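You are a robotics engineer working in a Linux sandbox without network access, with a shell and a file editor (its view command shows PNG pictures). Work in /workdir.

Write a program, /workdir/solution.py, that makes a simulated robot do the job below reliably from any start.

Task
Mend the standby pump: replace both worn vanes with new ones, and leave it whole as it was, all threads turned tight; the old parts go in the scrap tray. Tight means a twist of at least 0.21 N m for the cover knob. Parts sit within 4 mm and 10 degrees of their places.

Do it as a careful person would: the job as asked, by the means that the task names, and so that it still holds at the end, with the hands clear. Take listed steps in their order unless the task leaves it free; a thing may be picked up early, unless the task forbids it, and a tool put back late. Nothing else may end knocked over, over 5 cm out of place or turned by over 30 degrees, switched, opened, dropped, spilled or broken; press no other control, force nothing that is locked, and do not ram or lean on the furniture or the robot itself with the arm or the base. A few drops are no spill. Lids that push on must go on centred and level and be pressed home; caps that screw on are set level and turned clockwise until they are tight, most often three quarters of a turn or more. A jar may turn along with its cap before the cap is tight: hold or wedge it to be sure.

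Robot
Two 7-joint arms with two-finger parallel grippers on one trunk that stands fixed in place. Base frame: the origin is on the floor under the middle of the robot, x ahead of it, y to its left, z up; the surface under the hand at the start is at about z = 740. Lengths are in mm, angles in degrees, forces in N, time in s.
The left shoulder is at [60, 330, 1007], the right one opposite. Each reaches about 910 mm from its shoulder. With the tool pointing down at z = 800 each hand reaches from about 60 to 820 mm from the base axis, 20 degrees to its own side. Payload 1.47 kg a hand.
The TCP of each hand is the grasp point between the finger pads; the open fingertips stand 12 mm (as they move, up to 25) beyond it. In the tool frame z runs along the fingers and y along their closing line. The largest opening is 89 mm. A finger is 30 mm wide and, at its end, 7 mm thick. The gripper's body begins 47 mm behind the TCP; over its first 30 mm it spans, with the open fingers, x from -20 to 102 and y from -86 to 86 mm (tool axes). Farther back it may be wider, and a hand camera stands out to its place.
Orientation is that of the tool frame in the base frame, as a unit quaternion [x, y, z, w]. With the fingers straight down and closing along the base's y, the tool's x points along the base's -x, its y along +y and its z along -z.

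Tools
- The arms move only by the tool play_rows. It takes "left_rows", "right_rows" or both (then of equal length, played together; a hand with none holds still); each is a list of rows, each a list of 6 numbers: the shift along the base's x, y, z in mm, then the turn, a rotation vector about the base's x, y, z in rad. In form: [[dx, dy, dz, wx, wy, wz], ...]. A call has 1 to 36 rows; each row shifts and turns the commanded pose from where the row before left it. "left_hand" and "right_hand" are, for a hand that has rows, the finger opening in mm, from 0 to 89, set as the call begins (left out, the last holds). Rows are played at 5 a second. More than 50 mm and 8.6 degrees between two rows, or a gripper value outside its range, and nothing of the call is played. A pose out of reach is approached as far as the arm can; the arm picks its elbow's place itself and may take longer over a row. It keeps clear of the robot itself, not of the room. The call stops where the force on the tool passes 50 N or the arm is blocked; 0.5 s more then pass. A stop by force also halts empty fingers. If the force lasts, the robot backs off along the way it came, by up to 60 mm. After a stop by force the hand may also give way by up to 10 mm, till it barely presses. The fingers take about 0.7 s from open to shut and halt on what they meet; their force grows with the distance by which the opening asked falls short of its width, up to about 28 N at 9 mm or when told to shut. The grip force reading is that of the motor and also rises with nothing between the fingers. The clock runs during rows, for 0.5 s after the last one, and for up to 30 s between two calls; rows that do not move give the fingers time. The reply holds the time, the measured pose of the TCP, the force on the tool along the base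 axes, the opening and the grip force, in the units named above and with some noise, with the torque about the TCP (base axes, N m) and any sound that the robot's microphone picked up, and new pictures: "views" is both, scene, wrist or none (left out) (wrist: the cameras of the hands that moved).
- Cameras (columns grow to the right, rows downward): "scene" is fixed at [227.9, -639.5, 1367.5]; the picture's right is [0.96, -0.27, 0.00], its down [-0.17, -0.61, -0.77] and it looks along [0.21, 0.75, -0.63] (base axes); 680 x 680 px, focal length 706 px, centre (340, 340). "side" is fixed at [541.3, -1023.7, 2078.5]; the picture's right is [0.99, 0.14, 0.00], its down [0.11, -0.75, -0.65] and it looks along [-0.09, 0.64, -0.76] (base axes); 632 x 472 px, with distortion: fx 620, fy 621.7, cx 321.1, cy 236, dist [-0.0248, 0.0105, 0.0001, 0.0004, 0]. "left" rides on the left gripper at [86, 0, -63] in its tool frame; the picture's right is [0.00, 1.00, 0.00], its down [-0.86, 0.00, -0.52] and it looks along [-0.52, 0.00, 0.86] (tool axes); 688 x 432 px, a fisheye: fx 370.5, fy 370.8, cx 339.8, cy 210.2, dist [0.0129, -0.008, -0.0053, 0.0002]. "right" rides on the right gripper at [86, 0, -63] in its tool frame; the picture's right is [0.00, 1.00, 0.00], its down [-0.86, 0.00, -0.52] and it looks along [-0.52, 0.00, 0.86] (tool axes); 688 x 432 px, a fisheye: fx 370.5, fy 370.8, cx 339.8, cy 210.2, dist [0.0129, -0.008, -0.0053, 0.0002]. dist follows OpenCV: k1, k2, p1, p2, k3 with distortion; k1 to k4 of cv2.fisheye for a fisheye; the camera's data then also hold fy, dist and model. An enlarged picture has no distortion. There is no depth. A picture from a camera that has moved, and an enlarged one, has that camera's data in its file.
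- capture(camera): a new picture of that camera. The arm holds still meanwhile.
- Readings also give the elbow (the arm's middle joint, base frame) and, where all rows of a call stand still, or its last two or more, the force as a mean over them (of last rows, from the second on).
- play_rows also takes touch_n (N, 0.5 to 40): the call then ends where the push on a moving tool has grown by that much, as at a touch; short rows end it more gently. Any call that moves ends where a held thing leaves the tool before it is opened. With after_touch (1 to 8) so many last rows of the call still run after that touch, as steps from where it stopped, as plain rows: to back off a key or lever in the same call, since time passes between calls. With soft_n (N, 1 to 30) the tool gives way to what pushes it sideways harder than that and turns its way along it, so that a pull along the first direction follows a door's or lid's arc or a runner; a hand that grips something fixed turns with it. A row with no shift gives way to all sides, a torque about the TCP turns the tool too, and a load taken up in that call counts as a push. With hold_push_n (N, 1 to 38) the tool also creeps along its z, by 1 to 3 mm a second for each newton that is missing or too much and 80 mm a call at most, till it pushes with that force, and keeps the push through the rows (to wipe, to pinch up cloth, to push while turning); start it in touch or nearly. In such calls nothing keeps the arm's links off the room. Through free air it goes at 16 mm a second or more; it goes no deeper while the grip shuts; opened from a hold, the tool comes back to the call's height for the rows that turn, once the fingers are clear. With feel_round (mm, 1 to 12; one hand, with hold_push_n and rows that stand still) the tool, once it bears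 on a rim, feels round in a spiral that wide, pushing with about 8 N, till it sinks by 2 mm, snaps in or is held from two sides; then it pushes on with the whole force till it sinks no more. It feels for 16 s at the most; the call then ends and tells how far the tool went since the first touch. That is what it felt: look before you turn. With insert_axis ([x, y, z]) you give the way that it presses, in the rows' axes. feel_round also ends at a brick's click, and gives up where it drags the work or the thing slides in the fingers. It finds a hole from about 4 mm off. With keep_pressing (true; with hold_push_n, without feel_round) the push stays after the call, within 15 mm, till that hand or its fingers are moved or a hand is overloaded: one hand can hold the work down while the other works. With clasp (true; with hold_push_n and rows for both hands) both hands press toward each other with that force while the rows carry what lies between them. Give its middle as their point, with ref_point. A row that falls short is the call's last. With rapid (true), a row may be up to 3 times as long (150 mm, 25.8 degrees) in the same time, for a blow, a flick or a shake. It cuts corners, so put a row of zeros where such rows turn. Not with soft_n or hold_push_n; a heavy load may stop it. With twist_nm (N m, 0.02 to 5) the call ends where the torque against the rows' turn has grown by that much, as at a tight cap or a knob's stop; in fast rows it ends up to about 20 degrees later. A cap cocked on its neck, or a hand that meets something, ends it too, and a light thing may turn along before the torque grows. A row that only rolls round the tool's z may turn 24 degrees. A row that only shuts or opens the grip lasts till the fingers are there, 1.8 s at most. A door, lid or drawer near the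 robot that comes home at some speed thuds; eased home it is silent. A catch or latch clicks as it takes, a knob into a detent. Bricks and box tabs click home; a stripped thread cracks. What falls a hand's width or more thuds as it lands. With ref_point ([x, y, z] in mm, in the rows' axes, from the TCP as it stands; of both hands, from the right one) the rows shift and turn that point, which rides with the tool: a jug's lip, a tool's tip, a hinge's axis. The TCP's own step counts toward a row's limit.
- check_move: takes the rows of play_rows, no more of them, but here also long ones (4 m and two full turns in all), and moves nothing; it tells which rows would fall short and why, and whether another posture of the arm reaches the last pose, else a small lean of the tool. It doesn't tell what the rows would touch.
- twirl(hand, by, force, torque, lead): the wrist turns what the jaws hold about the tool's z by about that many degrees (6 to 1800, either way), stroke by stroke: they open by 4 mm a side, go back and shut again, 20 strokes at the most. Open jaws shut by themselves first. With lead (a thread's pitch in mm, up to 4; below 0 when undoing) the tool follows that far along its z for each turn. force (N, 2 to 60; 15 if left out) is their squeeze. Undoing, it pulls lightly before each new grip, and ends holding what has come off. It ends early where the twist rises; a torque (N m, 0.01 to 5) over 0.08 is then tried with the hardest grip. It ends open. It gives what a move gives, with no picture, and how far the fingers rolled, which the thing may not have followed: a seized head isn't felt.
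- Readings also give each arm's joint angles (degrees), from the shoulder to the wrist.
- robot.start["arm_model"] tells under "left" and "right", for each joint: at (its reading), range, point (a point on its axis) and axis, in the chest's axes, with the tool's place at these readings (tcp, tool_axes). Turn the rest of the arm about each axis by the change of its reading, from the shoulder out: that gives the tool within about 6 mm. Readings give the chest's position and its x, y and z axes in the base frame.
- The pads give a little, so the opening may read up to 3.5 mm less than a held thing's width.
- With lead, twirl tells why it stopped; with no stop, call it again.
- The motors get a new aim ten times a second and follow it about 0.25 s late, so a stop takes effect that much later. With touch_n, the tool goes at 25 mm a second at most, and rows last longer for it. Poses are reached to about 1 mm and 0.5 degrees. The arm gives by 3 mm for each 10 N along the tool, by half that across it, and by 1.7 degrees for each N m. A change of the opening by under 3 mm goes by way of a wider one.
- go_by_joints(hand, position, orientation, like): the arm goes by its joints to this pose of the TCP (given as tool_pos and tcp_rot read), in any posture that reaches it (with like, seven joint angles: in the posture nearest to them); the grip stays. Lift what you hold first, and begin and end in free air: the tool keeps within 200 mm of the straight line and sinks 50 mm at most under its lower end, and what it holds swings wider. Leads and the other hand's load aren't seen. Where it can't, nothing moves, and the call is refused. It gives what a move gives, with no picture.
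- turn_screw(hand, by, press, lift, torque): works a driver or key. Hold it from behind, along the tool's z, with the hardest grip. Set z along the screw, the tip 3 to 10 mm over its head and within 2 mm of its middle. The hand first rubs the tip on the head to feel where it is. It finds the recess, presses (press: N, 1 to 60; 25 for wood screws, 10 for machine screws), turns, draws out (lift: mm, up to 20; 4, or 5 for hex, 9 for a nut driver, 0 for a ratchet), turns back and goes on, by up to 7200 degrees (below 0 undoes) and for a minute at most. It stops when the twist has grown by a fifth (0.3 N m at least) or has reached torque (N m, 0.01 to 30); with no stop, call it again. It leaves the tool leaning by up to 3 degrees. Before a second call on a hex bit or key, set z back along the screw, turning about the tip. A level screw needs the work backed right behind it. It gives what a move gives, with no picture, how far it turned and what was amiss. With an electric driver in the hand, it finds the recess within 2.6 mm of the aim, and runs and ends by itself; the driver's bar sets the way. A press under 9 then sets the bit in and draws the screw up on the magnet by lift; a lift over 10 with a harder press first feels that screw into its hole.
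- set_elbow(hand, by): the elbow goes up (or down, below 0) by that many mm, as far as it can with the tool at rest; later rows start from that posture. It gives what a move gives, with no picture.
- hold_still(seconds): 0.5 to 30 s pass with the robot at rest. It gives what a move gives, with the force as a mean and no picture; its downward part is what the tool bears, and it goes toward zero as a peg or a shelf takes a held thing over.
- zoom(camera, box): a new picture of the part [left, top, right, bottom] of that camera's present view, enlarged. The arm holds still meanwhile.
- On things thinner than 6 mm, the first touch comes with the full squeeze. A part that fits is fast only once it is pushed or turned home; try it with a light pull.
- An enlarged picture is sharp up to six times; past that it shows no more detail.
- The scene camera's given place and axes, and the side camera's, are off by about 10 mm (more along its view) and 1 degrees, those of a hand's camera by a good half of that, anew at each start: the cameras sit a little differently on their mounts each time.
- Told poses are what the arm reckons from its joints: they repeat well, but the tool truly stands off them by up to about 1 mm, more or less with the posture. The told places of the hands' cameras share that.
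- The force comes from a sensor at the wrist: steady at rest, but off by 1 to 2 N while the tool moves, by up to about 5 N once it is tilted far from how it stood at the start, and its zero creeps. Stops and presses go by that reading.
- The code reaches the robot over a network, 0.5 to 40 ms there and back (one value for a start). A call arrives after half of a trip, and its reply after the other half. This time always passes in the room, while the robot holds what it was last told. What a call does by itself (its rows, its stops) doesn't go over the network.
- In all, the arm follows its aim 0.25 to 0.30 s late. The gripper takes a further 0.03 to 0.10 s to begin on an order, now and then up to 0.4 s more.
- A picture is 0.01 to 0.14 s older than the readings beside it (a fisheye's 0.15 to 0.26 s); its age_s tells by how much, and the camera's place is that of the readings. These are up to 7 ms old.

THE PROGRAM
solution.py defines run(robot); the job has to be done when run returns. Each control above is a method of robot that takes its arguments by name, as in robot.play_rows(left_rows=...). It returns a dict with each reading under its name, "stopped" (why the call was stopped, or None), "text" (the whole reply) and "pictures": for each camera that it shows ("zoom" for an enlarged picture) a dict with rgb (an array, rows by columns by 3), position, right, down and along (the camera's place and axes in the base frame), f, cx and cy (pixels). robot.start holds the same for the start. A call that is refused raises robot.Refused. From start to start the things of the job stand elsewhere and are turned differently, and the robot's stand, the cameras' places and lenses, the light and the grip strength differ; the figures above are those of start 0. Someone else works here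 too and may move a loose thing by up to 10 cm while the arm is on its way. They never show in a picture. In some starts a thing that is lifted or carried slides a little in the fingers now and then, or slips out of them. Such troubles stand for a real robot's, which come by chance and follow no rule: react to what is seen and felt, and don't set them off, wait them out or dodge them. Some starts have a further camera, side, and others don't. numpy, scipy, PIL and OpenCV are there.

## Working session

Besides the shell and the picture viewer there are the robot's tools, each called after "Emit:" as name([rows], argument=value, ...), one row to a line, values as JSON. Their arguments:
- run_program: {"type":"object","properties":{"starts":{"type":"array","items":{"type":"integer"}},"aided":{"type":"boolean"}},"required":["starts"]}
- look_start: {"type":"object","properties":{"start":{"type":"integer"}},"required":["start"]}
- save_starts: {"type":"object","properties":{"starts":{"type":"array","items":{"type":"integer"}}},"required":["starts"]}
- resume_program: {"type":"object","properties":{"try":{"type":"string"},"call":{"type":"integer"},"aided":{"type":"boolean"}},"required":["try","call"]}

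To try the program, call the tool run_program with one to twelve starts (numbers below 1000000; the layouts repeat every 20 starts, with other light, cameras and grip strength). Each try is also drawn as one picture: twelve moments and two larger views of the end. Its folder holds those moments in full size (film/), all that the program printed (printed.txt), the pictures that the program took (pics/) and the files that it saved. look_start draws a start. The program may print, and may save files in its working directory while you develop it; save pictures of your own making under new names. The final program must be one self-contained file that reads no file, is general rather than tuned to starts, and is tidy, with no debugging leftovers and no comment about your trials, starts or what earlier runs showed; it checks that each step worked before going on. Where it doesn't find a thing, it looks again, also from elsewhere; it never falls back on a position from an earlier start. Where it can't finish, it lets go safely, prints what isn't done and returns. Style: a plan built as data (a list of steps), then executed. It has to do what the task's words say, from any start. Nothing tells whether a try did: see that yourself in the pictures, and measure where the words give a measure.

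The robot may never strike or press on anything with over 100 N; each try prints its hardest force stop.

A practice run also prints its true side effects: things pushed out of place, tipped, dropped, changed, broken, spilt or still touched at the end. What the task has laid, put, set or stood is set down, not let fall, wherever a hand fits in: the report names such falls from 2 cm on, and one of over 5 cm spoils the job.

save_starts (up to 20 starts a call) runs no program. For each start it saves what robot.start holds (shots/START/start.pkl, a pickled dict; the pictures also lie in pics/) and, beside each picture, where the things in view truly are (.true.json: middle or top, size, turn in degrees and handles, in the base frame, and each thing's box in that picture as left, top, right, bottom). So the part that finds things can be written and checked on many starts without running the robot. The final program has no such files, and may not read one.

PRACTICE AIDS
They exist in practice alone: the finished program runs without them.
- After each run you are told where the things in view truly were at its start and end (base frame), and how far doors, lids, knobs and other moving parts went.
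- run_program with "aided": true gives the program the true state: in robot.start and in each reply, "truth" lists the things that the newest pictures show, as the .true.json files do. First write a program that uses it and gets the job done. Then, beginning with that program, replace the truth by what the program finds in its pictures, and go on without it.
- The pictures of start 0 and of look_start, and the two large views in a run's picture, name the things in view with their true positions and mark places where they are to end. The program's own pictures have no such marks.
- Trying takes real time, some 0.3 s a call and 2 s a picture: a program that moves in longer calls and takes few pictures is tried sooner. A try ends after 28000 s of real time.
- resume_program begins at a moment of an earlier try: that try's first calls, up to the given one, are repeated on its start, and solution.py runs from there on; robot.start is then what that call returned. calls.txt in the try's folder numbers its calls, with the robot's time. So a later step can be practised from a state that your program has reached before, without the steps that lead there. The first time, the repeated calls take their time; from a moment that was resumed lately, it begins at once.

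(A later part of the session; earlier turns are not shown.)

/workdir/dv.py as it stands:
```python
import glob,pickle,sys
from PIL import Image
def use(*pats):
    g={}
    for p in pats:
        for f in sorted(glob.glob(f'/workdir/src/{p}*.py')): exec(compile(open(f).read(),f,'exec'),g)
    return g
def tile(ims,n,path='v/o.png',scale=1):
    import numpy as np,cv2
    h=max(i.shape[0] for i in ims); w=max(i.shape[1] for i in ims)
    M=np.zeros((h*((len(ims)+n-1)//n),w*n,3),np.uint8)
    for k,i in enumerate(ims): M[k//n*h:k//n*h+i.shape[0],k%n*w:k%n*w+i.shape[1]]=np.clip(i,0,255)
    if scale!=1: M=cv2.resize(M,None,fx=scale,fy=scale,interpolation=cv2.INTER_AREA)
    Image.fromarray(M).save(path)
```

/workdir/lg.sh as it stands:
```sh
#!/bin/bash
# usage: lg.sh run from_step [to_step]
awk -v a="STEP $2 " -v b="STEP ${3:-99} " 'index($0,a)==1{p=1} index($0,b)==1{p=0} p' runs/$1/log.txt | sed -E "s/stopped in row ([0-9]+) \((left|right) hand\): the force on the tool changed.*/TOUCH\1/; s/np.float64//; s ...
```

```bash
cd /workdir && cp -r src src_bak2 && grep -h "^STEP\|^DONE" runs/022_start0/log.txt && W=190 ./lg.sh 022_start0 9 14
```

```text
STEP 0 find the pump and calibrate the hand cameras on it  call 0 real 0s
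STEP 1 find the scrap tray  call 30 real 75s
STEP 2 find the vane holder  call 40 real 131s
STEP 3 find the new vanes  call 52 real 180s
STEP 4 unscrew the left knob  call 72 real 235s
STEP 5 set the left knob aside  call 86 real 519s
STEP 6 unscrew the right knob  call 94 real 546s
STEP 7 set the right knob aside  call 112 real 877s
STEP 8 set the cover aside  call 120 real 901s
STEP 9 find the worn vanes  call 136 real 962s
STEP 10 lay the first worn vane in the scrap tray  call 145 real 990s
STEP 11 lay the second worn vane in the scrap tray  call 220 real 1220s
STEP 12 fit the first new vane  call 254 real 1329s
STEP 13 fit the second new vane  call 274 real 1390s
STEP 14 check the four vanes  call 295 real 1451s
STEP 15 put the cover back  call 304 real 1473s
STEP 16 screw the left knob tight  call 319 real 1522s
STEP 17 screw the right knob tight  call 352 real 1799s
STEP 18 check the scrap tray  call 386 real 2081s
STEP 19 take the hands clear  call 413 real 2140s
DONE 2145.4081194400787
STEP 9 find the worn vanes call 136 real 962s
 #138 t577.5 24 l [425. 7. 900.9 35. 0.1 -7.8] F[1.2 0.4 -0.3] op42.4 J[32 7 12 121 -12 52 -93] 
 #141 t581.5 17 l [416.2 6.3 901.7 150. 0 -7.8] F[0.9 0.3 -0.2] op42.4 J[37 12 5 112 1 64 12] 
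 #144 t585.5 17 l [420.3 -0.6 901.2 265. 0. -8.] F[0.9 -0.1 -0.2] op42.4 J[41 5 -1 124 9 47 119] 
 fit_edges sup 0.76 at [420. 4.3 773.5] yaw 44.88 moved [-0.5 0. 0.5] mount [-1.2 0.8 -9.8]
STEP 10 lay the first worn vane in the scrap tray call 145 real 990s
 plan_move first worn vane 16x24 -> left w5 o20 c0 pick [450.8 35. 822.5 44.9 0. 0] place [304.3 -201.2 790.9 88.2 20. 0.]
 #148 t593.6 32 l [451.6 34.1 858.1 44.9 0.1 0.1] F[1.2 0.3 -0.4] op20.3 J[27 12 11 121 -3 47 -96] {'left_hand': 20} 
 refit [16] WORN_VANE sup 0.41 at [441.3 25.9 795.5] tilt 0.0 yaw 44.9 | err [-0.7 -1.1 0.5] true tilt 0 yaw 45.0
TROUBLE the first worn vane is not where it was
 #151 t596.1 7 l [424.8 13.7 921.4 35.2 -0.2 -7.8] F[1. 0.2 -0.5] op20.3 
 #154 t600.0 17 l [462. 15.1 921.5 149.9 0.2 -7.9] F[0.8 0.3 -0.5] op20.3 J[36 16 1 103 1 69 7] 
 #157 t604.0 17 l [444.6 47.9 921.1 265.1 0. -8.] F[1.2 -0.1 -0.7] op20.3 J[39 2 -5 124 9 51 113] 
 polish [17] WORN_VANE sup 0.64 at [441.3 25.5 795.] tilt 0.0 yaw 44.2 | err [-0.7 -1.5 0.] true tilt 0 yaw 45.0
 polish [18] WORN_VANE sup 0.64 at [441.3 25.5 795.] tilt 0.0 yaw 44.2 | err [-0.7 -1.5 0.] true tilt 0 yaw 45.0
 search [19] WORN_VANE sup 0.73 at [397.9 25.1 794.7] tilt 176.3 yaw -42.7 | err [-0.1 -1.9 -0.3] true tilt 0 yaw 135.0
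 #160 t610.4 5 l [397.9 23.4 885.6 265.1 0. -8.] F[1.3 0.5 0.] op20.3 
 #163 t614.3 17 l [396.3 26.4 885. 150.1 0.1 -8.] F[0.9 0.1 -0.3] op20.3 J[38 8 4 120 1 60 11] 
 #166 t618.3 17 l [399. 26.7 885.3 35. 0. -7.9] F[1.4 0.4 -0.6] op20.3 J[34 2 11 129 -11 48 -93] 
 polish [20] WORN_VANE sup 0.67 at [397.9 25.8 794.8] tilt 178.2 yaw -42.8 | err [-0.1 -1.2 -0.2] true tilt 0 yaw 135.0
 plan_move first worn vane 16x24 -> NONE
 plan_move first worn vane 30x24 -> NONE
 plan_move first worn vane 46x72 -> NONE
 plan_move first worn vane 46x72 -> NONE
 plan_move first worn vane 46x72 -> NONE
 plan_move first worn vane 46x72 -> NONE
 plan_move first worn vane 46x72 -> NONE
TROUBLE the first worn vane lies where the fingers cannot get at it
 #169 t623.3 4 l [379.5 12.8 921.3 35. 0. -7.9] F[1.4 -0.2 0.] op20.3 
 #172 t627.3 17 l [417.5 14.3 921.4 149.7 -0.2 -8.] F[0.8 0.2 -0.4] op20.3 J[39 10 2 111 1 67 10] 
 #175 t631.2 17 l [399.1 47.6 920.8 265.3 0. -8.] F[1.6 -0.2 -0.3] op20.3 J[37 -5 0 132 9 49 117] 
 polish [21] WORN_VANE sup 0.57 at [441.3 25.7 795.] tilt 0.0 yaw 43.2 | err [-0.7 -1.3 0] true tilt 0 yaw 45.0
 search [22] WORN_VANE sup 0.22 at [415. 184.3 759.8] tilt 48.6 yaw -14.6 | err [17. 157.3 -35.2] true tilt 0 yaw 135.0
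 #178 t638.8 5 l [440.9 24.4 885.3 265.3 -0.1 -7.9] F[0.8 0.3 0.1] op20.3 
 #181 t642.8 17 l [439.5 26.8 885.3 149.8 0. -8.] F[1.1 -0.1 0.2] op20.3 J[29 14 9 112 -1 62 9] 
 #184 t646.7 17 l [442.7 27. 885.3 35. 0.2 -7.9] F[1.1 -0.3 -0.2] op20.3 J[22 8 20 122 -14 49 -94] 
 polish [23] WORN_VANE sup 0.70 at [441.9 23.5 796.] tilt 7.1 yaw 46.7 | err [-0.1 -3.5 1.] true tilt 0 yaw 45.0
 plan_move first worn vane 16x24 -> left w5 o20 c210 pick [454.8 40.7 821.1 46.9 -5. 5.] place [286.1 -193.6 790.9 88.2 -20. 0.]
 #188 t649.9 7 l [454.1 45.5 856.9 47.1 -5. 4.8] F[1.4 -0.3 0.] op20.3 {'left_hand': 20} 
 refit [24] WORN_VANE sup 0.59 at [442.1 24.2 796.] tilt 7.1 yaw 45.5 | err [0.1 -2.8 1.] true tilt 0 yaw 45.0
 #190 t651.3 3 l [455. 45.2 857. 45.9 -5.1 4.8] F[1.2 -0.2 0.] op20.3 
 #191 t654.2 12 l [455.2 41.5 821.2 45.7 -4.9 5.2] F[1.5 0. 0.1] op20.3 J[20 14 15 127 4 35 -104] {'touch_n': 3} 
 #192 t656.0 4 l [454.7 41.9 821.2 45.7 -4.3 5.2] F[0. 1.5 0.2] op5.6 {'left_hand': 0} 
 #193 t659.2 13 l [454.9 41.1 876.1 45.7 -4.9 5.2] F[1.3 0.1 -0.1] op5.1 J[19 8 16 125 6 44 -104] {'touch_n': 12} 
 #194 t664.8 24 l [285.6 -193.7 823. 87.9 -19.5 0.1] F[1.6 0. -0.4] op4.8 J[63 26 9 110 -34 42 4] 
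 refit [25] TRAY_KIND sup 0.97 at [294.6 -187.8 752.6] tilt 0.0 yaw 88.4 | err [-1.4 0.2 0.6] true tilt 0 yaw -91.0
 #196 t666.0 3 l [284.6 -193.5 823.2 88.4 -19.4 0.] F[1.9 0.3 -0.2] op4.8 
 #197 t669.0 15 l [284.5 -193.3 792.3 88.4 -19.5 0.2] F[2. -0.3 0.4] op4.8 J[64 29 8 110 -36 39 7] {'touch_n': 3} TOUCH12
 #198 t670.9 4 l [284.5 -193.3 792.3 88.4 -19.5 0.2] F[1.9 0.2 0.2] op25.9 {'left_hand': 26} 
 #199 t672.6 6 l [271.9 -193.1 825.9 88.4 -19.5 0.2] F[1.9 0. -0.3] op25.9 
 #200 t679.5 29 l [280.4 469.7 1060.2 88.5 0.2 -0.2] F[1.4 -0.6 -0.3] op25.9 J[35 -63 -36 135 -33 101 -82] 
 #202 t683.5 17 r [276.3 -199.2 884.5 -34.9 -0.1 -8.1] F[0. -0.5 0.3] op47.2 J[12 -47 27 167 15 54 -122] 
 #205 t687.4 17 r [313.1 -202.3 884.9 -150. 0.1 -8.2] F[-0.2 -0.4 0.3] op47.2 J[-24 -36 49 152 28 65 -27] 
 #208 t691.4 17 r [296.4 -234.8 885.2 -265. -0.1 -8.2] F[-0.1 -0.5 0.3] op47.2 J[-38 -62 50 162 52 78 60] 
 polish [26] WORN_VANE sup 0.34 at [292.4 -207.8 769.3] tilt 18.6 yaw 87.6 | err [2.4 1.2 23.3] true tilt 90 yaw 88.0
 search [27] WORN_VANE sup 0.87 at [290.5 -209.1 746.5] tilt 90.0 yaw 87.9 | err [0.5 -0.1 0.5] true tilt 90 yaw 88.0
 #210 t695.4 3 r [296.4 -234.7 885.2 -265. -0.1 -8.2] F[-0.1 -0.3 0.4] op47.2 
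 #211 t697.1 go_by_joints r [296.3 -234.8 885.7 -264.8 0 -8.1] F[0.1 -0.4 0.4] op47.2 J[13 -41 3 166 12 54 93] {'position': [296.4, -234.7, 885.2], 'orientation': [0.735, -0.674, -0.052, -0.
 #213 t698.7 5 r [290. -208. 836.2 -264.9 0 -8.1] F[-0.1 -0.4 0.1] op47.2 
 #216 t702.7 17 r [289.1 -210.3 835.9 -150.3 -0.1 -8.] F[-0.3 -0.3 0.1] op47.2 J[35 -23 -8 162 -4 49 1] 
 #219 t706.6 17 r [291.3 -210.3 836. -35.1 -0.3 -8.2] F[-0.3 -0.2 0.2] op47.2 J[50 -34 -22 170 -30 43 -92] 
 polish [28] WORN_VANE sup 0.91 at [290. -208.6 746.7] tilt 88.8 yaw 86.8 | err [0 0.4 0.7] true tilt 90 yaw 88.0
STEP 11 lay the second worn vane in the scrap tray call 220 real 1220s
 plan_move second worn vane 16x24 -> left w5 o20 c0 pick [389.9 34.5 822.5 134.9 0 0] place [304.8 -151.1 791. 88.4 20. 0.]
 #223 t712.0 18 r [280.5 -469.9 1099.2 -35. 0 -0.4] F[-0.2 -0.4 0.2] op47.2 J[37 -61 -34 128 -31 106 -136] 
 #224 t717.2 22 l [390.2 33.5 858.7 135. 0. 0] F[1. 0.1 0.] op20.0 J[53 4 -11 132 1 44 -4] {'left_hand': 20} 
 refit [29] WORN_VANE sup 0.46 at [398.6 25.9 795.5] tilt 0.0 yaw 133.8 | err [0.6 -1.1 0.5] true tilt 0 yaw 135.0
 #226 t718.6 3 l [390.3 34.4 858.8 133.8 0. 0.] F[1. 0.3 -0.2] op20.0 
 #227 t721.5 12 l [390.7 34.3 822.4 133.8 0. 0.] F[0.8 -0.2 -0.5] op20.0 J[52 8 -11 133 3 38 -6] {'touch_n': 3} 
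 #228 t723.2 4 l [390.7 34.4 822.4 133.8 0. 0.] F[1.2 0.3 -0.4] op5.1 {'left_hand': 0} 
 #229 t726.5 13 l [390.8 34.7 877.3 133.8 0. 0.] F[1. 0.2 -0.3] op4.8 J[52 2 -10 130 0 48 -5] {'touch_n': 12} 
 #230 t731.0 19 l [304.3 -151.7 822.4 88.3 20.4 0.1] F[0.2 0. -0.3] op4.8 J[55 32 2 98 18 64 -44] 
 refit [30] TRAY_KIND sup 0.96 at [297. -189.3 752.6] tilt 0.0 yaw 88.6 | err [1. -1.3 0.6] true tilt 0 yaw -91.0
 #232 t732.2 3 l [307.2 -152.6 822.3 88.3 20.4 0.1] F[0.6 0.6 -0.6] op4.8 
 #233 t735.3 15 l [307.4 -152.7 790.6 88.8 19.9 0.1] F[0.7 0.3 0.4] op4.8 J[55 35 2 98 18 60 -45] {'touch_n': 3} TOUCH13
 #234 t736.8 4 l [307.4 -152.7 790.6 88.8 19.9 0.1] F[0.6 0.3 0.2] op25.9 {'left_hand': 26} 
 #235 t738.5 6 l [319.9 -152.5 824.6 88.8 19.9 0.1] F[0.5 0.2 -0.3] op25.9 
 #236 t745.1 28 l [280.1 469.8 1059.5 88.9 0. -0.3] F[1.3 -0.3 -0.3] op25.9 J[23 -56 -32 136 -27 95 -90] 
 #238 t749.2 18 r [280.2 -150.9 884.2 -34.8 0. -8.2] F[-0.2 -0.4 0.1] op47.2 J[52 -33 -8 161 -16 51 -90] 
 #241 t753.2 17 r [316.6 -154.4 884.8 -149.9 0.1 -8.3] F[-0.1 -0.4 0.1] op47.2 J[31 -18 3 148 2 58 3] 
 #244 t757.1 17 r [299.6 -185.9 884.9 -264.8 0 -8.] F[0. -0.3 0.1] op47.2 J[14 -36 13 163 20 51 97] 
 polish [31] WORN_VANE sup 0.35 at [300.3 -162.1 768.7] tilt 20.7 yaw 87.3 | err [-1.7 1.9 22.7] true tilt 90 yaw 87.0
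 search [32] WORN_VANE sup 0.93 at [301.7 -163.7 746.5] tilt 90.0 yaw 87.0 | err [-0.3 0.3 0.5] true tilt 90 yaw 87.0
 #247 t761.2 5 r [301. -161.6 836.1 -264.8 0 -8.] F[-0.1 -0.4 0.2] op47.2 
 #250 t765.1 17 r [300. -165. 836.8 -150. -0.1 -7.9] F[0. -0.2 0.2] op47.2 J[28 -16 6 156 3 48 2] 
 #253 t769.1 17 r [302.5 -164.9 836.4 -35.1 0.1 -7.9] F[0.1 -0.4 0.2] op47.2 J[45 -24 -7 164 -17 38 -94] 
 polish [33] WORN_VANE sup 0.92 at [301.4 -163.1 746.7] tilt 90.6 yaw 86.5 | err [-0.6 0.9 0.7] true tilt 90 yaw 87.0
STEP 12 fit the first new vane call 254 real 1329s
 plan_move first new vane 16x4 -> left w5 o20 c0 pick [422.6 199.3 788.6 -0.5 0. 0.] place [450.8 35. 822.5 44.9 0. 0]
 #257 t774.4 19 r [280.5 -470.5 1099.4 -35.2 0 0.1] F[-0.3 -0.2 0.] op47.2 J[29 -56 -32 128 -27 102 -141] 
 #258 t779.4 21 l [423.2 198.7 824.8 -0.3 0. -0.2] F[0.9 0. -0.2] op20.0 J[95 -6 -76 145 -11 37 -152] {'left_hand': 20} 
 refit [34] NEW_VANE sup 0.95 at [411.3 200. 761.6] tilt 0.0 yaw 0.0 | err [1.3 0. -0.4] true tilt 0 yaw 0.0
 #260 t780.7 3 l [423.2 199.6 824.6 -0.3 0. -0.2] F[1.2 0.1 0.] op20.0 
 #261 t783.6 12 l [423. 200.5 788.2 0.2 0 -0.2] F[1. 0.1 -0.1] op20.0 J[84 10 -63 146 17 30 -172] {'touch_n': 3} 
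 #262 t785.1 4 l [422.7 200.6 788.1 0.2 0.1 0.2] F[1.3 0.1 -0.4] op5.1 {'left_hand': 0} 
 #263 t787.4 8 l [423.5 200.6 815.4 0.3 0.1 0.2] F[1. 0.4 -0.4] op4.8 {'touch_n': 12} 
 #264 t791.8 18 l [453.6 37.5 876.6 44.9 0.2 0.4] F[1.4 0.2 -0.5] op4.8 J[95 21 -63 119 24 54 -116] 
 refit [35] NEW_VANE sup 0.67 at [445.6 29.3 850.1] tilt 0.1 yaw 44.7 | err [1.6 0.3 -0.9] true tilt 0 yaw 45.0
 refit [36] NEW_VANE sup 0.69 at [445.4 29.3 846.2] tilt 0.3 yaw 44.7 | err [1.4 0.3 -4.8] true tilt 0 yaw 45.0
 fit_edges sup 0.72 at [419.7 4.3 773.5] yaw 44.68 moved [-0.3 0. 0.] mount [-1.2 0.8 -9.8]
 #266 t793.2 3 l [453.7 38.7 876.4 44.9 0.2 0.4] F[1.6 0.2 -0.2] op4.8 
 #267 t795.9 11 l [454. 38.7 849.6 44.9 0.2 0.4] F[1.3 0.4 0.1] op4.8 J[93 24 -60 120 28 50 -119] {'touch_n': 4} 
 #268 t798.1 12 l [450. 34.7 849.7 44.9 0.1 0.3] F[1.7 0.8 -0.4] op4.8 J[93 24 -60 121 28 50 -118] {'touch_n': 2.5} TOUCH8
 #269 t799.2 3 l [451.2 35.4 849.6 44.9 0.1 0.5] F[1.4 0.1 -0.2] op4.8 
 #270 t800.3 3 l [451.2 35.5 849.6 44.9 0.1 0.5] F[1.4 -0.1 -0.1] op4.8 
 #271 t803.1 12 l [450.9 35.6 820.8 44.9 0.1 0.5] F[1.4 0.2 0.1] op4.8 J[90 27 -55 122 31 47 -120] {'touch_n': 4} TOUCH12
 #272 t804.7 4 l [451. 35.6 820.8 44.9 0.1 0.5] F[1.4 0.3 -0.3] op20.0 {'left_hand': 20} 
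 #273 t806.4 6 l [451.3 35.2 856.8 44.9 0.1 0.5] F[1.1 0. -0.1] op20.0 
 refit [37] NEW_VANE sup 0.58 at [442.3 26.3 795.1] tilt 1.0 yaw 43.1 | err [0.3 -0.7 0.1] true tilt 0 yaw 45.0
STEP 13 fit the second new vane call 274 real 1390s
 #275 t808.4 6 l [451. 35.8 926.7 44.9 0.1 0.5] F[1.2 0.4 0.4] op20.0 
 #276 t810.4 go_by_joints l [450.7 35.5 927.1 44.9 -0.1 0.4] F[0.9 0.2 -0.2] op20.0 J[36 6 0 117 0 57 -98] {'position': [451.0, 35.8, 926.7], 'orientation': [-0.382, 0.924, -0.001, -0.004], 
 plan_move second new vane 16x4 -> left w5 o20 c0 pick [422.9 259.5 788.7 -0.1 0. 0] place [389.9 34.5 822.5 134.9 0 0]
 #279 t813.8 12 l [422.4 259.4 824.5 0.1 0. 0.1] F[1.1 -0.3 0.] op20.0 J[23 -4 -13 148 -2 36 -168] {'left_hand': 20} 
 refit [38] NEW_VANE sup 0.92 at [410.7 260. 761.7] tilt 0.0 yaw -0.0 | err [0.7 0. -0.3] true tilt 0 yaw 0.0
 #281 t815.1 3 l [422.8 260.6 824.7 0.1 0. 0.1] F[1.4 0.1 -0.1] op20.0 
 #282 t818.0 12 l [422.8 260.6 788. 0.1 0. 0.1] F[1.6 0.2 0.2] op20.0 J[23 2 -12 150 1 29 -170] {'touch_n': 3} 
 #283 t819.8 4 l [422.8 260.6 788. 0.1 0. 0.1] F[1.3 0.4 0.] op4.8 {'left_hand': 0} 
 #284 t822.0 8 l [423.2 260.4 815.5 0.1 0. 0.1] F[1.5 0.6 -0.2] op4.8 {'touch_n': 12} 
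 #285 t827.4 23 l [385.1 37. 876.8 134.8 0 0] F[1.3 0.5 0.1] op4.8 J[34 1 8 132 0 47 -3] 
 refit [39] NEW_VANE sup 0.69 at [393.6 28.3 850.] tilt 0.5 yaw 134.6 | err [-0.4 -0.7 -1.] true tilt 0 yaw 135.0
 fit_edges sup 0.83 at [420.3 4.3 773.5] yaw 44.88 moved [0.3 0 0] mount [-1.2 0.8 -9.8]
 #287 t828.6 3 l [386.4 38.9 876.7 134.8 -0.2 0.4] F[1.6 0. -0.2] op4.8 
 #288 t831.8 13 l [385.9 38.8 846.1 135.3 -0.2 0.4] F[1. -0.3 0.] op4.8 J[34 4 8 134 -1 42 -2] {'touch_n': 4} 
 #289 t834.0 12 l [390. 34.8 845.5 135.3 -0.2 0.4] F[0.8 0.8 -0.3] op4.8 J[34 5 8 133 -1 42 -2] {'touch_n': 2.5} TOUCH9
 #290 t835.1 3 l [389.5 35. 846.2 135.3 -0.2 0.4] F[1. 0.1 0.1] op4.8 
 #291 t836.2 3 l [389.4 35.1 846.2 135.3 -0.2 0.4] F[0.9 0.1 0.] op4.8 
 #292 t838.8 12 l [389.7 34.7 821. 135.3 -0.2 0.4] F[1.2 -0.1 0.2] op4.8 J[34 8 8 134 -2 38 -1] {'touch_n': 4} TOUCH11
 #293 t840.3 4 l [389.7 34.7 821. 135.3 -0.2 0.4] F[0.9 -0.2 0.2] op20.0 {'left_hand': 20} 
 #294 t841.9 5 l [389.2 34.9 857.2 135.3 -0.2 0.4] F[1.1 0. 0.] op20.0 
 refit [40] NEW_VANE sup 0.44 at [399.3 25.5 795.1] tilt 0.2 yaw 136.6 | err [0.3 -0.5 0.1] true tilt 0 yaw 135.0
```

```bash
cd /workdir && python3 show.py 022_start0:16,29,35,40,23 && W=190 ./lg.sh 022_start0 14 | grep -v "^ #.* 3 [lr] "
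```

```text
STEP 14 check the four vanes call 295 real 1451s
 #297 t846.2 17 l [425.2 7.2 901.7 34.9 -0.1 -8.3] F[1.1 0.4 -0.1] op20.0 J[30 7 14 121 -13 52 -92] 
 #300 t850.1 17 l [415.9 7.6 901.6 150. -0.2 -7.8] F[1. 0.2 -0.1] op20.0 J[35 12 7 112 0 64 12] 
 #303 t854.1 17 l [420.3 -2.3 901.5 265. -0.1 -7.8] F[1.4 -0.2 -0.2] op20.0 J[39 5 1 123 9 48 120] 
 refit [41] NEW_VANE sup 0.59 at [441.6 25.8 795.7] tilt 0.6 yaw 44.8 | err [-0.4 -1.2 0.7] true tilt 0 yaw 45.0
 refit [42] NEW_VANE sup 0.55 at [399.2 25.1 796.1] tilt 0.4 yaw 136.0 | err [0.2 -0.9 1.1] true tilt 0 yaw 135.0
 refit [43] NEW_VANE sup 0.57 at [402.9 -12. 795.7] tilt 0.6 yaw -135.7 | err [-0.1 0 0.7] true tilt 0 yaw -135.0
 refit [44] NEW_VANE sup 0.58 at [436.8 -11.9 796.1] tilt 0.6 yaw -45.2 | err [-0.2 0.1 1.1] true tilt 0 yaw -45.0
STEP 15 put the cover back call 304 real 1473s
 plan_move cover 2x1 -> left w28 o43 c0 pick [530.8 234.3 806.2 150.1 0 -0.4] place [420. 9.7 856. 180.1 0 0.]
 #307 t860.3 24 l [531.5 235. 841.9 150.2 -0.1 -0.5] F[1.3 -0.2 -0.2] op42.9 J[23 12 -12 124 3 44 -21] {'left_hand': 43} 
 refit [45] COVER_KIND sup 0.65 at [530.9 234.4 771.5] tilt 0.4 yaw -30.1 | err [0.9 -0.6 0.5] true tilt 0 yaw -120.0
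 #310 t864.4 11 l [531.5 233.8 806.3 150.2 -0.1 -0.5] F[1.2 0.1 -0.2] op42.9 J[23 17 -11 125 5 39 -22] {'touch_n': 3} 
 #311 t865.9 4 l [531.3 233.7 806.4 149.6 -0.1 -0.5] F[0.6 0.6 -0.3] op28.0 {'left_hand': 0} 
 #312 t867.6 5 l [532. 233.6 817.3 149.6 -0.1 -0.5] F[1.3 0. -4.8] op28.0 {'touch_n': 12} 
 #313 t874.4 30 l [420. 9.3 905.5 179.8 -0.1 -0.1] F[1.2 0.4 -4.3] op28.0 J[39 6 3 120 0 54 42] 
 refit [46] COVER_KIND sup 0.68 at [418.8 9.1 870.7] tilt 0.5 yaw 0.2 | err [-0.2 -0.9 0.7] true tilt 0 yaw -90.0
 #316 t880.0 21 l [422.3 9.8 856.2 179.8 0. -0.6] F[0.8 0.3 -2.5] op28.0 J[38 11 3 123 0 47 41] {'touch_n': 4} TOUCH19
 #317 t881.5 4 l [421.3 9.9 856.3 179.8 0. -0.6] F[1.7 0.3 0.1] op42.4 {'left_hand': 43} 
 #318 t883.2 6 l [422.2 9.6 892.4 179.8 0. -0.5] F[1.5 0.1 -0.6] op42.4 
 refit [47] COVER_KIND sup 0.65 at [420.8 9.4 821.5] tilt 0.1 yaw 0.2 | err [-0.2 -0.6 0.5] true tilt 0 yaw -90.0
STEP 16 screw the left knob tight call 319 real 1522s
 plan_move left knob 24x24 -> left w32 o47 c0 pick [345.1 153.8 792.9 149.8 -0.4 -0.4] place [420.2 92.3 861.5 150. 0 0]
 #322 t886.5 10 l [345. 153.1 828.6 150. -0.3 -0.3] F[1. 0. 0.2] op46.4 J[34 -11 -2 155 -1 37 3] {'left_hand': 47} 
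 refit [48] KNOB_KIND sup 0.78 at [344.2 153.7 763.] tilt 0.7 yaw 179.7 | err [0.2 -1.3 1.] true tilt 0 yaw -90.0
 #325 t890.7 11 l [343.3 153.4 792.8 149.7 -0.6 -0.5] F[1. 0.5 -0.1] op46.4 J[34 -5 -2 156 -1 29 3] {'touch_n': 3} 
 #326 t892.2 4 l [343.3 153.4 792.8 149.7 -0.6 -0.5] F[1.1 0.5 -0.1] op32.0 {'left_hand': 0} 
 #327 t893.8 5 l [343.1 153.5 802.8 149.7 -0.6 -0.5] F[1.4 0.3 -0.4] op32.0 {'touch_n': 12} 
 #328 t897.5 14 l [419.2 92.2 891.5 149.7 -0.1 -0.3] F[1. 0.2 0.] op32.0 J[34 -2 0 132 0 50 3] 
 refit [49] KNOB_KIND sup 0.66 at [419.7 91.3 861.6] tilt 0.8 yaw 179.6 | err [0.7 -0.7 0.6] true tilt 1 yaw -90.0
 refit [50] KNOB_KIND sup 0.66 at [419.3 91.6 861.2] tilt 0.9 yaw 179.6 | err [0.3 -0.4 0.2] true tilt 1 yaw -90.0
 refit [51] KNOB_KIND sup 0.30 at [417.8 93.1 854.2] tilt 4.7 yaw 179.8 | err [-1.2 1.1 -6.8] true tilt 1 yaw -90.0
 #331 t901.9 15 l [419.9 91.9 862.5 150.2 0 -0.7] F[1.1 0.2 0.9] op31.7 J[33 2 0 133 0 46 4] {'touch_n': 4} TOUCH13
 #332 t903.5 4 l [420.2 93. 862.5 150.1 0.1 -1.2] F[1.2 0.3 -0.3] op46.4 {'left_hand': 47} 
 #333 t905.2 6 l [420.9 92.8 898.1 150.1 0.1 -1.2] F[1.3 0.3 -0.1] op46.4 
 refit [52] KNOB_KIND sup 0.79 at [420.5 91. 832.3] tilt 0.7 yaw -179.8 | err [0.5 -1. 1.3] true tilt 0 yaw -89.0
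 #335 t908.5 12 l [419.6 92.7 898.6 219.9 -0.1 -0.1] F[1.3 -0.2 0.2] op47.7 J[31 -2 3 131 0 51 73] {'left_hand': 48} 
 refit [53] KNOB_KIND sup 0.77 at [420.9 91.6 832.4] tilt 0.2 yaw 0.5 | err [0.9 -0.4 1.4] true tilt 0 yaw -89.0
 #338 t912.9 12 l [420.7 91.2 862.3 220.3 0.2 0.2] F[1.1 0.3 -0.2] op47.7 J[31 2 3 134 0 44 74] {'touch_n': 3} 
 #341 t956.6 twirl l [419.8 91.8 860.3 39.5 -0.6 0] F[1.6 0.2 0.1] op47.2 J[20 1 13 135 0 44 -107] {'by': 720, 'lead': 1.25, 'torque': 0.3} fingers rolled: 720.0
 #342 t962.1 25 l [419.9 92.1 860.1 220. 0. 0] F[1.5 0.1 -0.4] op47.2 J[22 2 11 134 0 44 74] 
 #344 t1004.9 twirl l [419.7 91.4 857.6 39.9 -0.4 0.4] F[1.9 0.5 -0.1] op47.2 J[17 2 17 134 0 44 -107] {'by': 720, 'lead': 1.25, 'torque': 0.3} fingers rolled: 720.0
 #345 t1010.4 25 l [419.6 91.6 857.4 219.9 -0.2 0.3] F[1.7 0.4 0.] op47.2 J[20 2 14 134 -1 44 74] 
 #347 t1052.5 twirl l [419.7 91.8 855.9 40.2 -0.7 -0.5] F[1.4 0.3 -0.1] op47.2 J[15 2 18 135 -1 42 -105] {'by': 720, 'lead': 1.25, 'torque': 0.3} fingers rolled: 720.0
 #348 t1058.0 25 l [419.2 91.6 855.6 219.9 -0.1 -0.1] F[1.5 0.5 -0.1] op47.2 J[19 2 15 134 -1 44 74] 
 #350 t1070.9 twirl l [420.6 92. 855.8 205. 0 -0.1] F[1.5 -0.1 -0.3] op47.2 J[18 2 15 134 -1 44 59] {'by': 720, 'lead': 1.25, 'torque': 0.3} the twist at the wrist rose to the torque asked f
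 #351 t1072.5 5 l [420.3 92.1 892.2 205. 0 -0.1] F[1.3 0.1 -0.1] op47.2 
 refit [54] KNOB_KIND sup 0.45 at [420.3 92. 825.] tilt 0.0 yaw -0.0 | err [0.3 0 1.] true tilt 0 yaw -104.0
STEP 17 screw the right knob tight call 352 real 1799s
 plan_move right knob 24x24 -> right w32 o47 c0 pick [420.5 -135.7 793.1 -149.7 -0.3 -0.4] place [419.4 -71.2 861.5 -149.9 0 0.]
 #355 t1077.5 19 l [279.5 470.4 1059. 205. 0 -0.1] F[1.5 0.4 -0.4] op47.2 J[-1 -47 -21 137 -15 88 10] 
 #356 t1083.2 25 r [420.7 -135.5 828.9 -149.6 -0.1 -0.4] F[0.3 -0.6 -0.1] op47.2 J[23 2 5 140 0 38 -2] {'right_hand': 47} 
 refit [55] KNOB_KIND sup 0.78 at [420.7 -135.6 763.2] tilt 0.4 yaw -179.3 | err [-0.3 0.4 1.2] true tilt 0 yaw 89.0
 #359 t1087.3 11 r [421.7 -135.4 793.1 -149.1 -0.1 -0.3] F[0.3 -0.7 -0.2] op47.2 J[23 7 5 141 -1 32 -2] {'touch_n': 3} 
 #360 t1089.1 4 r [421.8 -135.4 793.1 -149.1 -0.1 -0.3] F[0.2 -0.6 -0.2] op31.7 {'right_hand': 0} 
 #361 t1090.5 4 r [421.3 -135.5 802.6 -149.1 -0.1 -0.3] F[0.2 -0.5 -0.5] op31.7 {'touch_n': 12} 
 #362 t1093.7 12 r [419.9 -70.6 892.1 -149.6 -0.1 -0.2] F[0.1 -0.8 -0.5] op31.7 J[26 1 10 129 0 50 6] 
 refit [56] KNOB_KIND sup 0.69 at [419.2 -71. 862.] tilt 1.0 yaw -179.7 | err [0.2 0 1.] true tilt 0 yaw 89.0
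 #365 t1098.0 15 r [421. -71.1 862.6 -149.7 -0.1 -0.9] F[0.3 -0.9 0.1] op31.7 J[26 4 10 130 -1 46 6] {'touch_n': 4} TOUCH12
 #366 t1099.5 4 r [421.1 -71.1 862.7 -149.7 -0.1 -0.9] F[0.3 -0.7 -0.1] op47.7 {'right_hand': 47} 
 #367 t1101.0 5 r [420.9 -70.5 898.9 -149.7 -0.1 -0.9] F[0.2 -0.7 -0.4] op47.7 
 refit [57] KNOB_KIND sup 0.79 at [420.3 -71.9 832.7] tilt 0.6 yaw -179.7 | err [0.3 0.1 1.7] true tilt 0 yaw 89.0
 #369 t1104.4 12 r [419.4 -71.2 898.9 -80. 0.1 -0.1] F[0.4 -0.6 -0.4] op47.7 J[26 0 10 129 0 51 -64] {'right_hand': 48} 
 refit [58] KNOB_KIND sup 0.76 at [419.8 -71.6 832.7] tilt 0.2 yaw 0.0 | err [-0.2 0.4 1.7] true tilt 0 yaw 89.0
 #372 t1108.7 12 r [419.5 -71.5 863.2 -80. 0.1 -0.1] F[0.4 -0.5 0.] op47.7 J[26 3 10 132 -1 45 -63] {'touch_n': 3} 
 #375 t1153.1 twirl r [419.8 -72.1 861.4 -260.3 0 0.4] F[0.2 -0.5 -0.1] op47.7 J[25 4 11 132 -2 45 117] {'by': 720, 'lead': 1.25, 'torque': 0.3} fingers rolled: 720.0
 #376 t1158.6 25 r [419.5 -72. 861.4 -80.2 0. 0] F[0.3 -0.1 -0.2] op47.7 J[19 4 17 132 -2 45 -63] 
 #378 t1201.9 twirl r [419.8 -71.7 859.5 -259.9 -0.6 -0.5] F[0.6 -0.4 0.] op47.7 J[23 3 13 132 -1 44 116] {'by': 720, 'lead': 1.25, 'torque': 0.3} fingers rolled: 720.0
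 #379 t1207.4 25 r [419.4 -71.6 859.4 -80.2 0.1 -0.2] F[0.3 -0.3 -0.2] op47.7 J[16 4 20 132 -2 45 -62] 
 #381 t1250.3 twirl r [419.9 -71.7 857.5 -260.3 0.4 0.] F[0.6 -0.5 -0.1] op47.7 J[23 4 13 131 -1 45 117] {'by': 720, 'lead': 1.25, 'torque': 0.3} fingers rolled: 720.0
 #382 t1255.8 25 r [419.4 -71.7 857.5 -80. 0.2 0] F[0.2 -0.5 0.] op47.7 J[16 4 20 132 -2 44 -63] 
 #384 t1269.1 twirl r [419.6 -71.9 857.6 -95.1 0.2 0.] F[0.4 -0.4 -0.4] op47.7 J[16 4 20 132 -2 44 -48] {'by': 720, 'lead': 1.25, 'torque': 0.3} the twist at the wrist rose to the torque ask
 #385 t1270.8 6 r [419.5 -72.2 893.7 -95.1 0.2 0.] F[0.3 -0.5 -0.2] op47.7 
 refit [59] KNOB_KIND sup 0.76 at [419.7 -71.2 825.3] tilt 0.0 yaw 0.1 | err [-0.3 0.8 1.3] true tilt 0 yaw 75.0
STEP 18 check the scrap tray call 386 real 2081s
 #388 t1274.0 11 r [263.6 -165.6 907.7 -35. 0.2 -8.] F[0.4 -0.1 -0.1] op47.7 J[32 -43 13 163 2 57 -104] 
 #391 t1278.0 17 r [332.6 -168.4 907.9 -149.9 0 -8.1] F[0.5 -0.4 -0.1] op47.7 J[0 -22 29 145 11 63 -9] 
 #394 t1281.9 17 r [300.1 -230.3 908.3 -265. -0.1 -8.] F[0.4 -0.3 -0.2] op47.7 J[-19 -50 33 161 35 68 74] 
 polish [60] TRAY_KIND sup 0.68 at [295.7 -188.2 752.5] tilt 0.0 yaw 88.1 | err [-0.3 0.8 0.5] true tilt 0 yaw -91.0
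 #397 t1284.3 5 r [288.6 -206.4 836.5 -264.9 -0.1 -8.] F[0.4 -0.6 -0.2] op47.7 
 #400 t1288.2 17 r [288.6 -209.5 836.5 -150. 0.1 -8.] F[0.6 -0.5 -0.1] op47.7 J[-1 -26 31 161 16 51 -15] 
 #403 t1292.2 17 r [291.9 -209.6 836.5 -35.1 0.1 -7.8] F[0.3 -0.3 -0.2] op47.7 J[22 -34 13 171 0 39 -112] 
 polish [61] WORN_VANE sup 0.96 at [289.9 -208.5 746.6] tilt 90.0 yaw 87.6 | err [-0.1 0.5 0.6] true tilt 90 yaw 88.0
 #406 t1294.4 4 r [303.2 -163.8 836.9 -35.1 0.1 -7.8] F[0.4 -0.4 -0.1] op47.7 
 #409 t1298.4 17 r [299.7 -163.9 836.1 -150. 0.2 -8.] F[0.7 -0.5 -0.2] op47.7 J[2 -19 34 155 14 49 -6] 
 #412 t1302.3 17 r [301.7 -160.7 836.4 -265. 0.4 -8.] F[0.5 -0.4 -0.1] op47.7 J[-10 -31 45 162 42 46 85] 
 polish [62] WORN_VANE sup 0.96 at [301.3 -162.9 746.4] tilt 89.6 yaw 86.8 | err [-0.7 1.1 0.4] true tilt 90 yaw 87.0
STEP 19 take the hands clear call 413 real 2140s
 #414 t1307.2 19 r [280.2 -470. 1099.2 -265.2 0. 0] F[0.2 -0.3 -0.3] op47.7 J[-30 -42 -2 130 -1 91 54] 
DONE 2145.4081194400787
```

View /workdir/v/o.png

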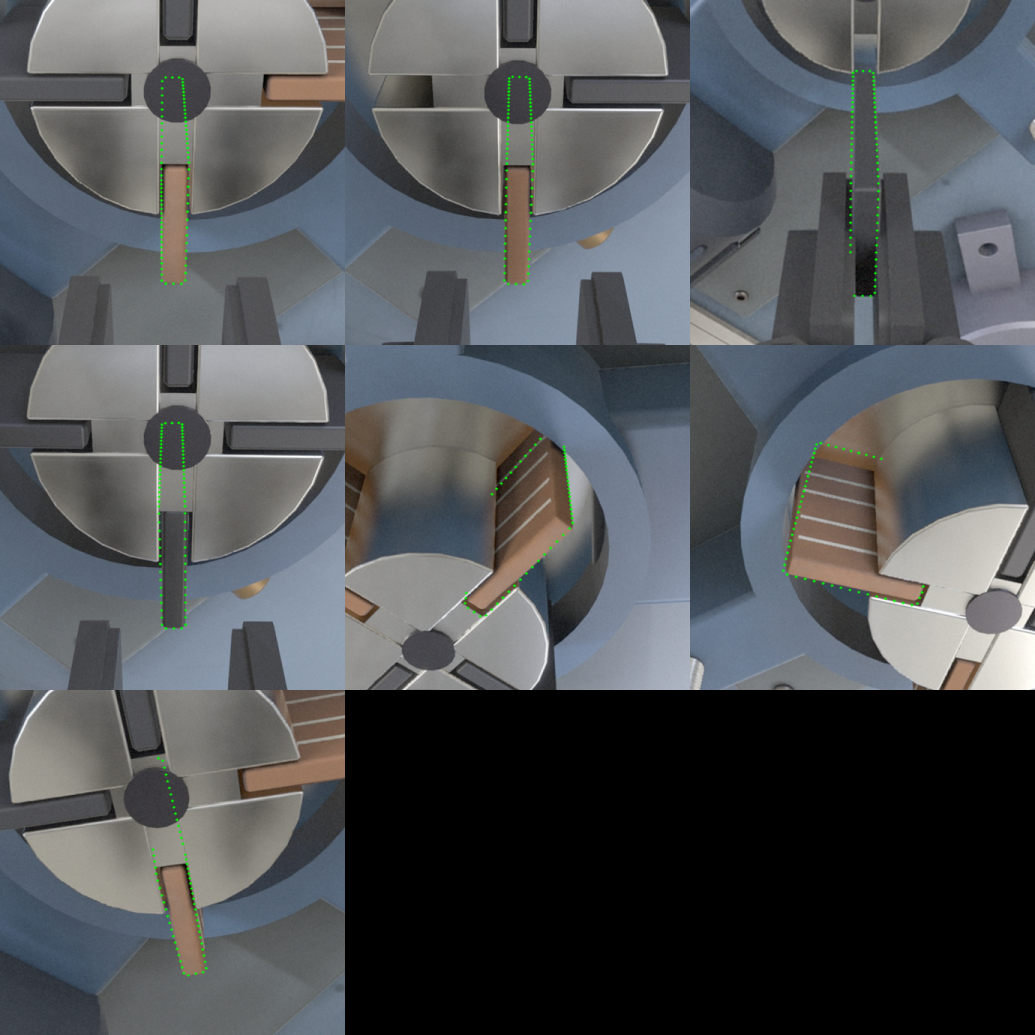

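```bash
cd /workdir && W=200 ./lg.sh 022_start12 13 15 | grep -v "^ #.* 3 [lr] " | sed -E 's/ J\[[^]]*\]//' | head -120; W=220 ./lg.sh 022_start14 6 | head -40
```

```text
STEP 13 fit the second new vane call 296 real 1466s
 plan_move second new vane 16x4 -> left w5 o20 c0 pick [471.1 360.2 788.3 -0.3 0 0] place [438.6 135.9 821.9 135.6 0 0.]
 #299 t833.0 12 l [470.3 360. 824.4 0.1 -0.1 0.] F[0. -0.1 0.] op19.9 {'left_hand': 20} 
 refit [49] NEW_VANE sup 0.91 at [459.1 360.9 761.3] tilt 0.0 yaw 0.1 | err [-0.9 0.9 -0.7] true tilt 0 yaw 0.0
 #302 t837.4 12 l [471.3 360.9 787.9 0.1 0. 0] F[-0.3 0. -0.4] op19.9 {'touch_n': 3} 
 #303 t838.9 4 l [471.3 360.9 787.9 0.1 0. 0] F[-0.2 -0.1 -0.3] op4.8 {'left_hand': 0} 
 #304 t841.2 8 l [470.9 360.7 815.6 0.1 0. 0] F[0.1 0. -0.3] op4.8 {'touch_n': 12} 
 #305 t846.6 23 l [435.3 139.3 876.3 135.3 0.1 0.] F[-0.3 -0.2 -0.4] op4.8 
 refit [50] NEW_VANE sup 0.56 at [444.2 130.7 848.4] tilt 0.5 yaw 135.3 | err [1.2 -0.3 0.4] true tilt 3 yaw 135.0
 refit [51] NEW_VANE sup 0.59 at [443.4 131.4 847.4] tilt 0.1 yaw 135.3 | err [0.4 0.4 -0.6] true tilt 3 yaw 135.0
 refit [52] NEW_VANE sup 0.68 at [443.2 131.5 841.8] tilt 1.2 yaw 135.3 | err [0.2 0.5 -6.2] true tilt 3 yaw 135.0
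 fit_edges sup 0.81 at [469.5 105.5 772.9] yaw 45.62 moved [0.1 -0.2 0.] mount [-0.7 -0.6 16.7]
 #308 t850.6 10 l [435.8 139.4 853. 135.8 0. 1.1] F[0. 0. -0.1] op4.8 {'touch_n': 4} 
 #309 t853.4 13 l [441. 134.6 852.3 135.7 0. 1.1] F[-0.7 0.2 -0.3] op4.8 {'touch_n': 2.5} TOUCH11
 #312 t857.3 12 l [439.9 134.4 842.2 135.7 0. 1.1] F[-0.4 0.2 0.8] op4.8 {'touch_n': 4} TOUCH5
 #315 t860.7 10 l [440.8 134.9 842.1 135.8 -0.1 1.1] F[-0.8 0.3 0.1] op4.8 {'touch_n': 4} TOUCH3
 #318 t864.3 10 l [440.4 135.4 840.6 135.7 0. 1.1] F[0. 0.1 0.] op5.2 {'touch_n': 4} TOUCH4
 #321 t867.6 9 l [440.8 134.5 842.4 135.7 0.1 0.9] F[-2.7 2. 1.3] op4.8 {'touch_n': 4} TOUCH3
 #324 t871.1 10 l [440.3 135.4 840.9 135.6 0.1 1.3] F[-0.3 -0.4 0.4] op4.8 {'touch_n': 4} TOUCH3
TROUBLE the second new vane does not go down into its seat
 plan_move second new vane 16x4 -> left w5 o20 c0 pick [440. 135.4 843.7 135.7 -0.1 1.3] place [438.7 135.7 829.1 135.7 0.1 1.2]
 #327 t874.4 5 l [434.7 138.9 884.3 135.7 -0.1 1.3] F[-0.2 0. -0.3] op4.8 
 refit [53] NEW_VANE sup 0.59 at [443.3 130.8 849.8] tilt 0.3 yaw 135.7 | err [0.3 0.8 -6.2] true tilt 1 yaw 136.0
 refit [54] NEW_VANE sup 0.69 at [442.9 131.2 846.1] tilt 0.5 yaw 135.7 | err [-0.1 1.2 -9.9] true tilt 1 yaw 136.0
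 fit_edges sup 0.78 at [469.6 105.5 772.9] yaw 45.42 moved [0.2 -0.2 0.] mount [-0.7 -0.6 16.7]
 #330 t878.8 12 l [435.7 138.9 857. 135.2 0.2 2.2] F[-0.5 -0.3 -0.2] op4.8 {'touch_n': 4} 
 #331 t880.2 13 l [436.6 137.7 856.6 135.3 0.2 2.3] F[0.5 0.3 -0.4] op4.8 {'touch_n': 2.5} TOUCH4
 #334 t884.5 12 l [436.6 137.7 840.1 135.2 0.2 2.3] F[-0.5 0.1 0.4] op4.8 {'touch_n': 4} TOUCH8
 #335 t886.0 4 l [436.6 137.7 840.1 135.2 0.2 2.3] F[-0.4 -0.3 -0.2] op19.9 {'left_hand': 20} 
 #336 t887.8 6 l [436. 139.4 875.6 135.4 0.1 2.2] F[-0.1 0. -0.2] op19.9 
 refit [55] NEW_VANE sup 0.58 at [445.2 129.5 794.9] tilt 0.7 yaw 134.2 | err [-1.8 1.5 -14.1] true tilt 16 yaw 135.0
STEP 14 check the four vanes call 337 real 1570s
 #338 t889.8 5 l [436. 139.3 925. 135.4 0.1 2.2] F[0. 0.1 -0.2] op19.9 
 #339 t892.8 go_by_joints l [436.3 139.1 924.7 135.6 0. 2.] F[-0.2 -0.2 -0.2] op19.9 {'position': [436.0, 139.3, 925.0], 'orientation': [0.925, -0.379, 0.017, 0.008], 'like': 
 #341 t896.8 17 l [474.4 109. 901.1 35. 0 -8.1] F[-0.2 -0.2 -0.1] op19.9 
 #344 t900.8 17 l [464.3 109.4 901.6 150.1 0 -8.] F[-0.3 0. -0.1] op19.9 
 #347 t904.9 17 l [468.4 99.8 901.6 265. 0. -8.] F[-0.1 0.1 -0.2] op19.9 
 refit [56] NEW_VANE sup 0.67 at [490.3 127.3 794.7] tilt 0.3 yaw 45.3 | err [-0.7 0.3 -0.3] true tilt 0 yaw 46.0
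 refit [57] NEW_VANE sup 0.19 at [447.6 127.7 795.2] tilt 0.4 yaw 135.5 | err [0.6 -0.3 -13.8] true tilt 16 yaw 135.0
 refit [58] NEW_VANE sup 0.64 at [453.4 89.5 796.5] tilt 0.2 yaw -134.9 | err [0.4 1.5 1.5] true tilt 0 yaw -135.0
 refit [59] NEW_VANE sup 0.70 at [485.5 89.6 796.5] tilt 0.5 yaw -44.8 | err [-1.5 1.6 1.5] true tilt 0 yaw -45.0
STEP 6 unscrew the right knob call 92 real 576s
 #93 t336.4 7 l [345.6 55.2 922.5 260. -0.2 -0.4] F[0.1 -0.2 -0.1] op46.8 
 #94 t338.4 go_by_joints l [345.6 54.9 921.9 260.1 -0.2 -0.3] F[0.3 0.2 -0.1] op46.8 J[42 -11 2 136 1 54 123] {'position': [345.6, 55.2, 922.5], 'orientation': [0.766, 0.643, -0.004, 0.001], 'like': [43.89593535437413, 0
 #95 t342.9 19 l [280.6 470. 1056.5 260.2 0.1 -0.1] F[0.1 -0.4 0.] op46.8 J[20 -55 -31 137 -25 94 79] 
 #96 t347.5 19 r [421.2 -171.1 889.9 -220.2 -0.3 0.1] F[-0.2 0.2 0.] op47.6 J[101 -30 -73 138 -35 57 91] {'right_hand': 48} 
 refit [10] KNOB_KIND sup 0.74 at [419.5 -171.6 824.2] tilt 0.2 yaw -0.1 | err [-0.5 0.4 0.2] true tilt 0 yaw -90.0
 #98 t348.9 3 r [418.8 -170.4 889.6 -220.2 -0.3 0.1] F[0. 0.1 -0.1] op47.6 
 #99 t351.6 11 r [418.7 -171.5 854.4 -220.2 0.1 0.1] F[-0.2 0.2 0.] op47.6 J[106 -27 -81 140 -36 50 91] {'touch_n': 3} 
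 #100 t352.8 3 r [419.5 -171.6 854.3 -220.2 0.1 0.1] F[-0.2 0.2 -0.2] op47.6 
 #101 t353.9 3 r [419.5 -171.6 854.3 -220.2 0.1 0.1] F[-0.1 0.1 -0.1] op47.6 
 #102 t406.3 twirl r [419.9 -171.2 858.2 -40. -0.8 -0.3] F[-0.2 0.2 -0.1] op47.2 J[106 -27 -80 140 -36 52 -89] {'by': -720, 'lead': -1.25, 'force': 25} fingers rolled: -720.0
 #103 t411.8 25 r [420.2 -171.1 858.1 -219.8 -0.1 -0.5] F[-0.1 0.3 -0.2] op47.2 J[75 -7 -51 142 -8 43 69] 
 #104 t412.9 3 r [420. -171.1 858.2 -219.7 -0.3 -0.1] F[-0.1 0.1 0.1] op47.2 
 #105 t466.1 twirl r [419.2 -171.4 862. -39.3 0.3 0.2] F[-0.3 0.1 -0.2] op47.2 J[74 -9 -50 142 -9 44 -110] {'by': -720, 'lead': -1.25, 'force': 25} fingers rolled: -720.0
 #106 t471.6 25 r [419.3 -171.4 861.9 -219.7 0.3 0.2] F[-0.6 0.1 -0.2] op47.2 J[52 -6 -28 142 -4 44 67] 
 #107 t472.7 3 r [419.2 -171.4 861.9 -219.7 0.3 0.2] F[-0.5 0.2 -0.1] op47.2 
 #108 t526.0 twirl r [419.3 -171.4 864.9 -39.7 0.2 -0.3] F[-0.3 0.2 -0.3] op47.2 J[73 -9 -49 142 -10 44 -109] {'by': -720, 'lead': -1.25, 'force': 25} fingers rolled: -720.0
 #109 t531.5 25 r [419.8 -171.4 864.5 -219.9 0.2 -0.3] F[-0.3 0.2 0.] op47.2 J[51 -6 -28 141 -4 44 67] 
 #110 t532.6 3 r [419.9 -171.3 864.7 -219.9 0.1 -0.3] F[-0.2 0.3 0.] op47.2 
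 #111 t543.0 twirl r [419.9 -172. 870.4 -320.1 0.3 0.] F[-0.3 0.2 -0.4] op31.2 J[101 -26 -76 140 -32 52 -172] {'by': -720, 'lead': -1.25, 'force': 25} it has come off its thread and is still held fingers rolled: -260.0
 #112 t550.9 36 r [420. -172.1 888.9 -241.7 0.4 0.1] F[-0.4 0.2 -0.5] op31.2 J[59 -10 -35 140 -8 49 91] {'touch_n': 12} 
 #113 t553.8 12 r [419.9 -171.4 893.5 -320. 0.1 0] F[-0.2 0.3 -0.4] op31.2 J[48 -10 -24 139 -5 50 168] {'touch_n': 12} 
STEP 7 set the right knob aside call 113 real 929s
 plan_move right knob 24x12 -> NONE
 plan_move right knob 1080x312 -> NONE
 plan_move right knob 1080x312 -> NONE
 plan_move right knob 1080x312 -> NONE
 plan_move right knob 1080x312 -> NONE
 plan_move right knob 1080x312 -> NONE
TROUBLE the right knob lies where the fingers cannot get at it
 plan_move right knob 24x12 -> NONE
 plan_move right knob 1080x312 -> NONE
 plan_move right knob 1080x312 -> NONE
 plan_move right knob 1080x312 -> NONE
 plan_move right knob 1080x312 -> NONE
 plan_move right knob 1080x312 -> NONE
TROUBLE the right knob lies where the fingers cannot get at it
 plan_move right knob 24x12 -> NONE
 plan_move right knob 1080x312 -> NONE
 plan_move right knob 1080x312 -> NONE
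```

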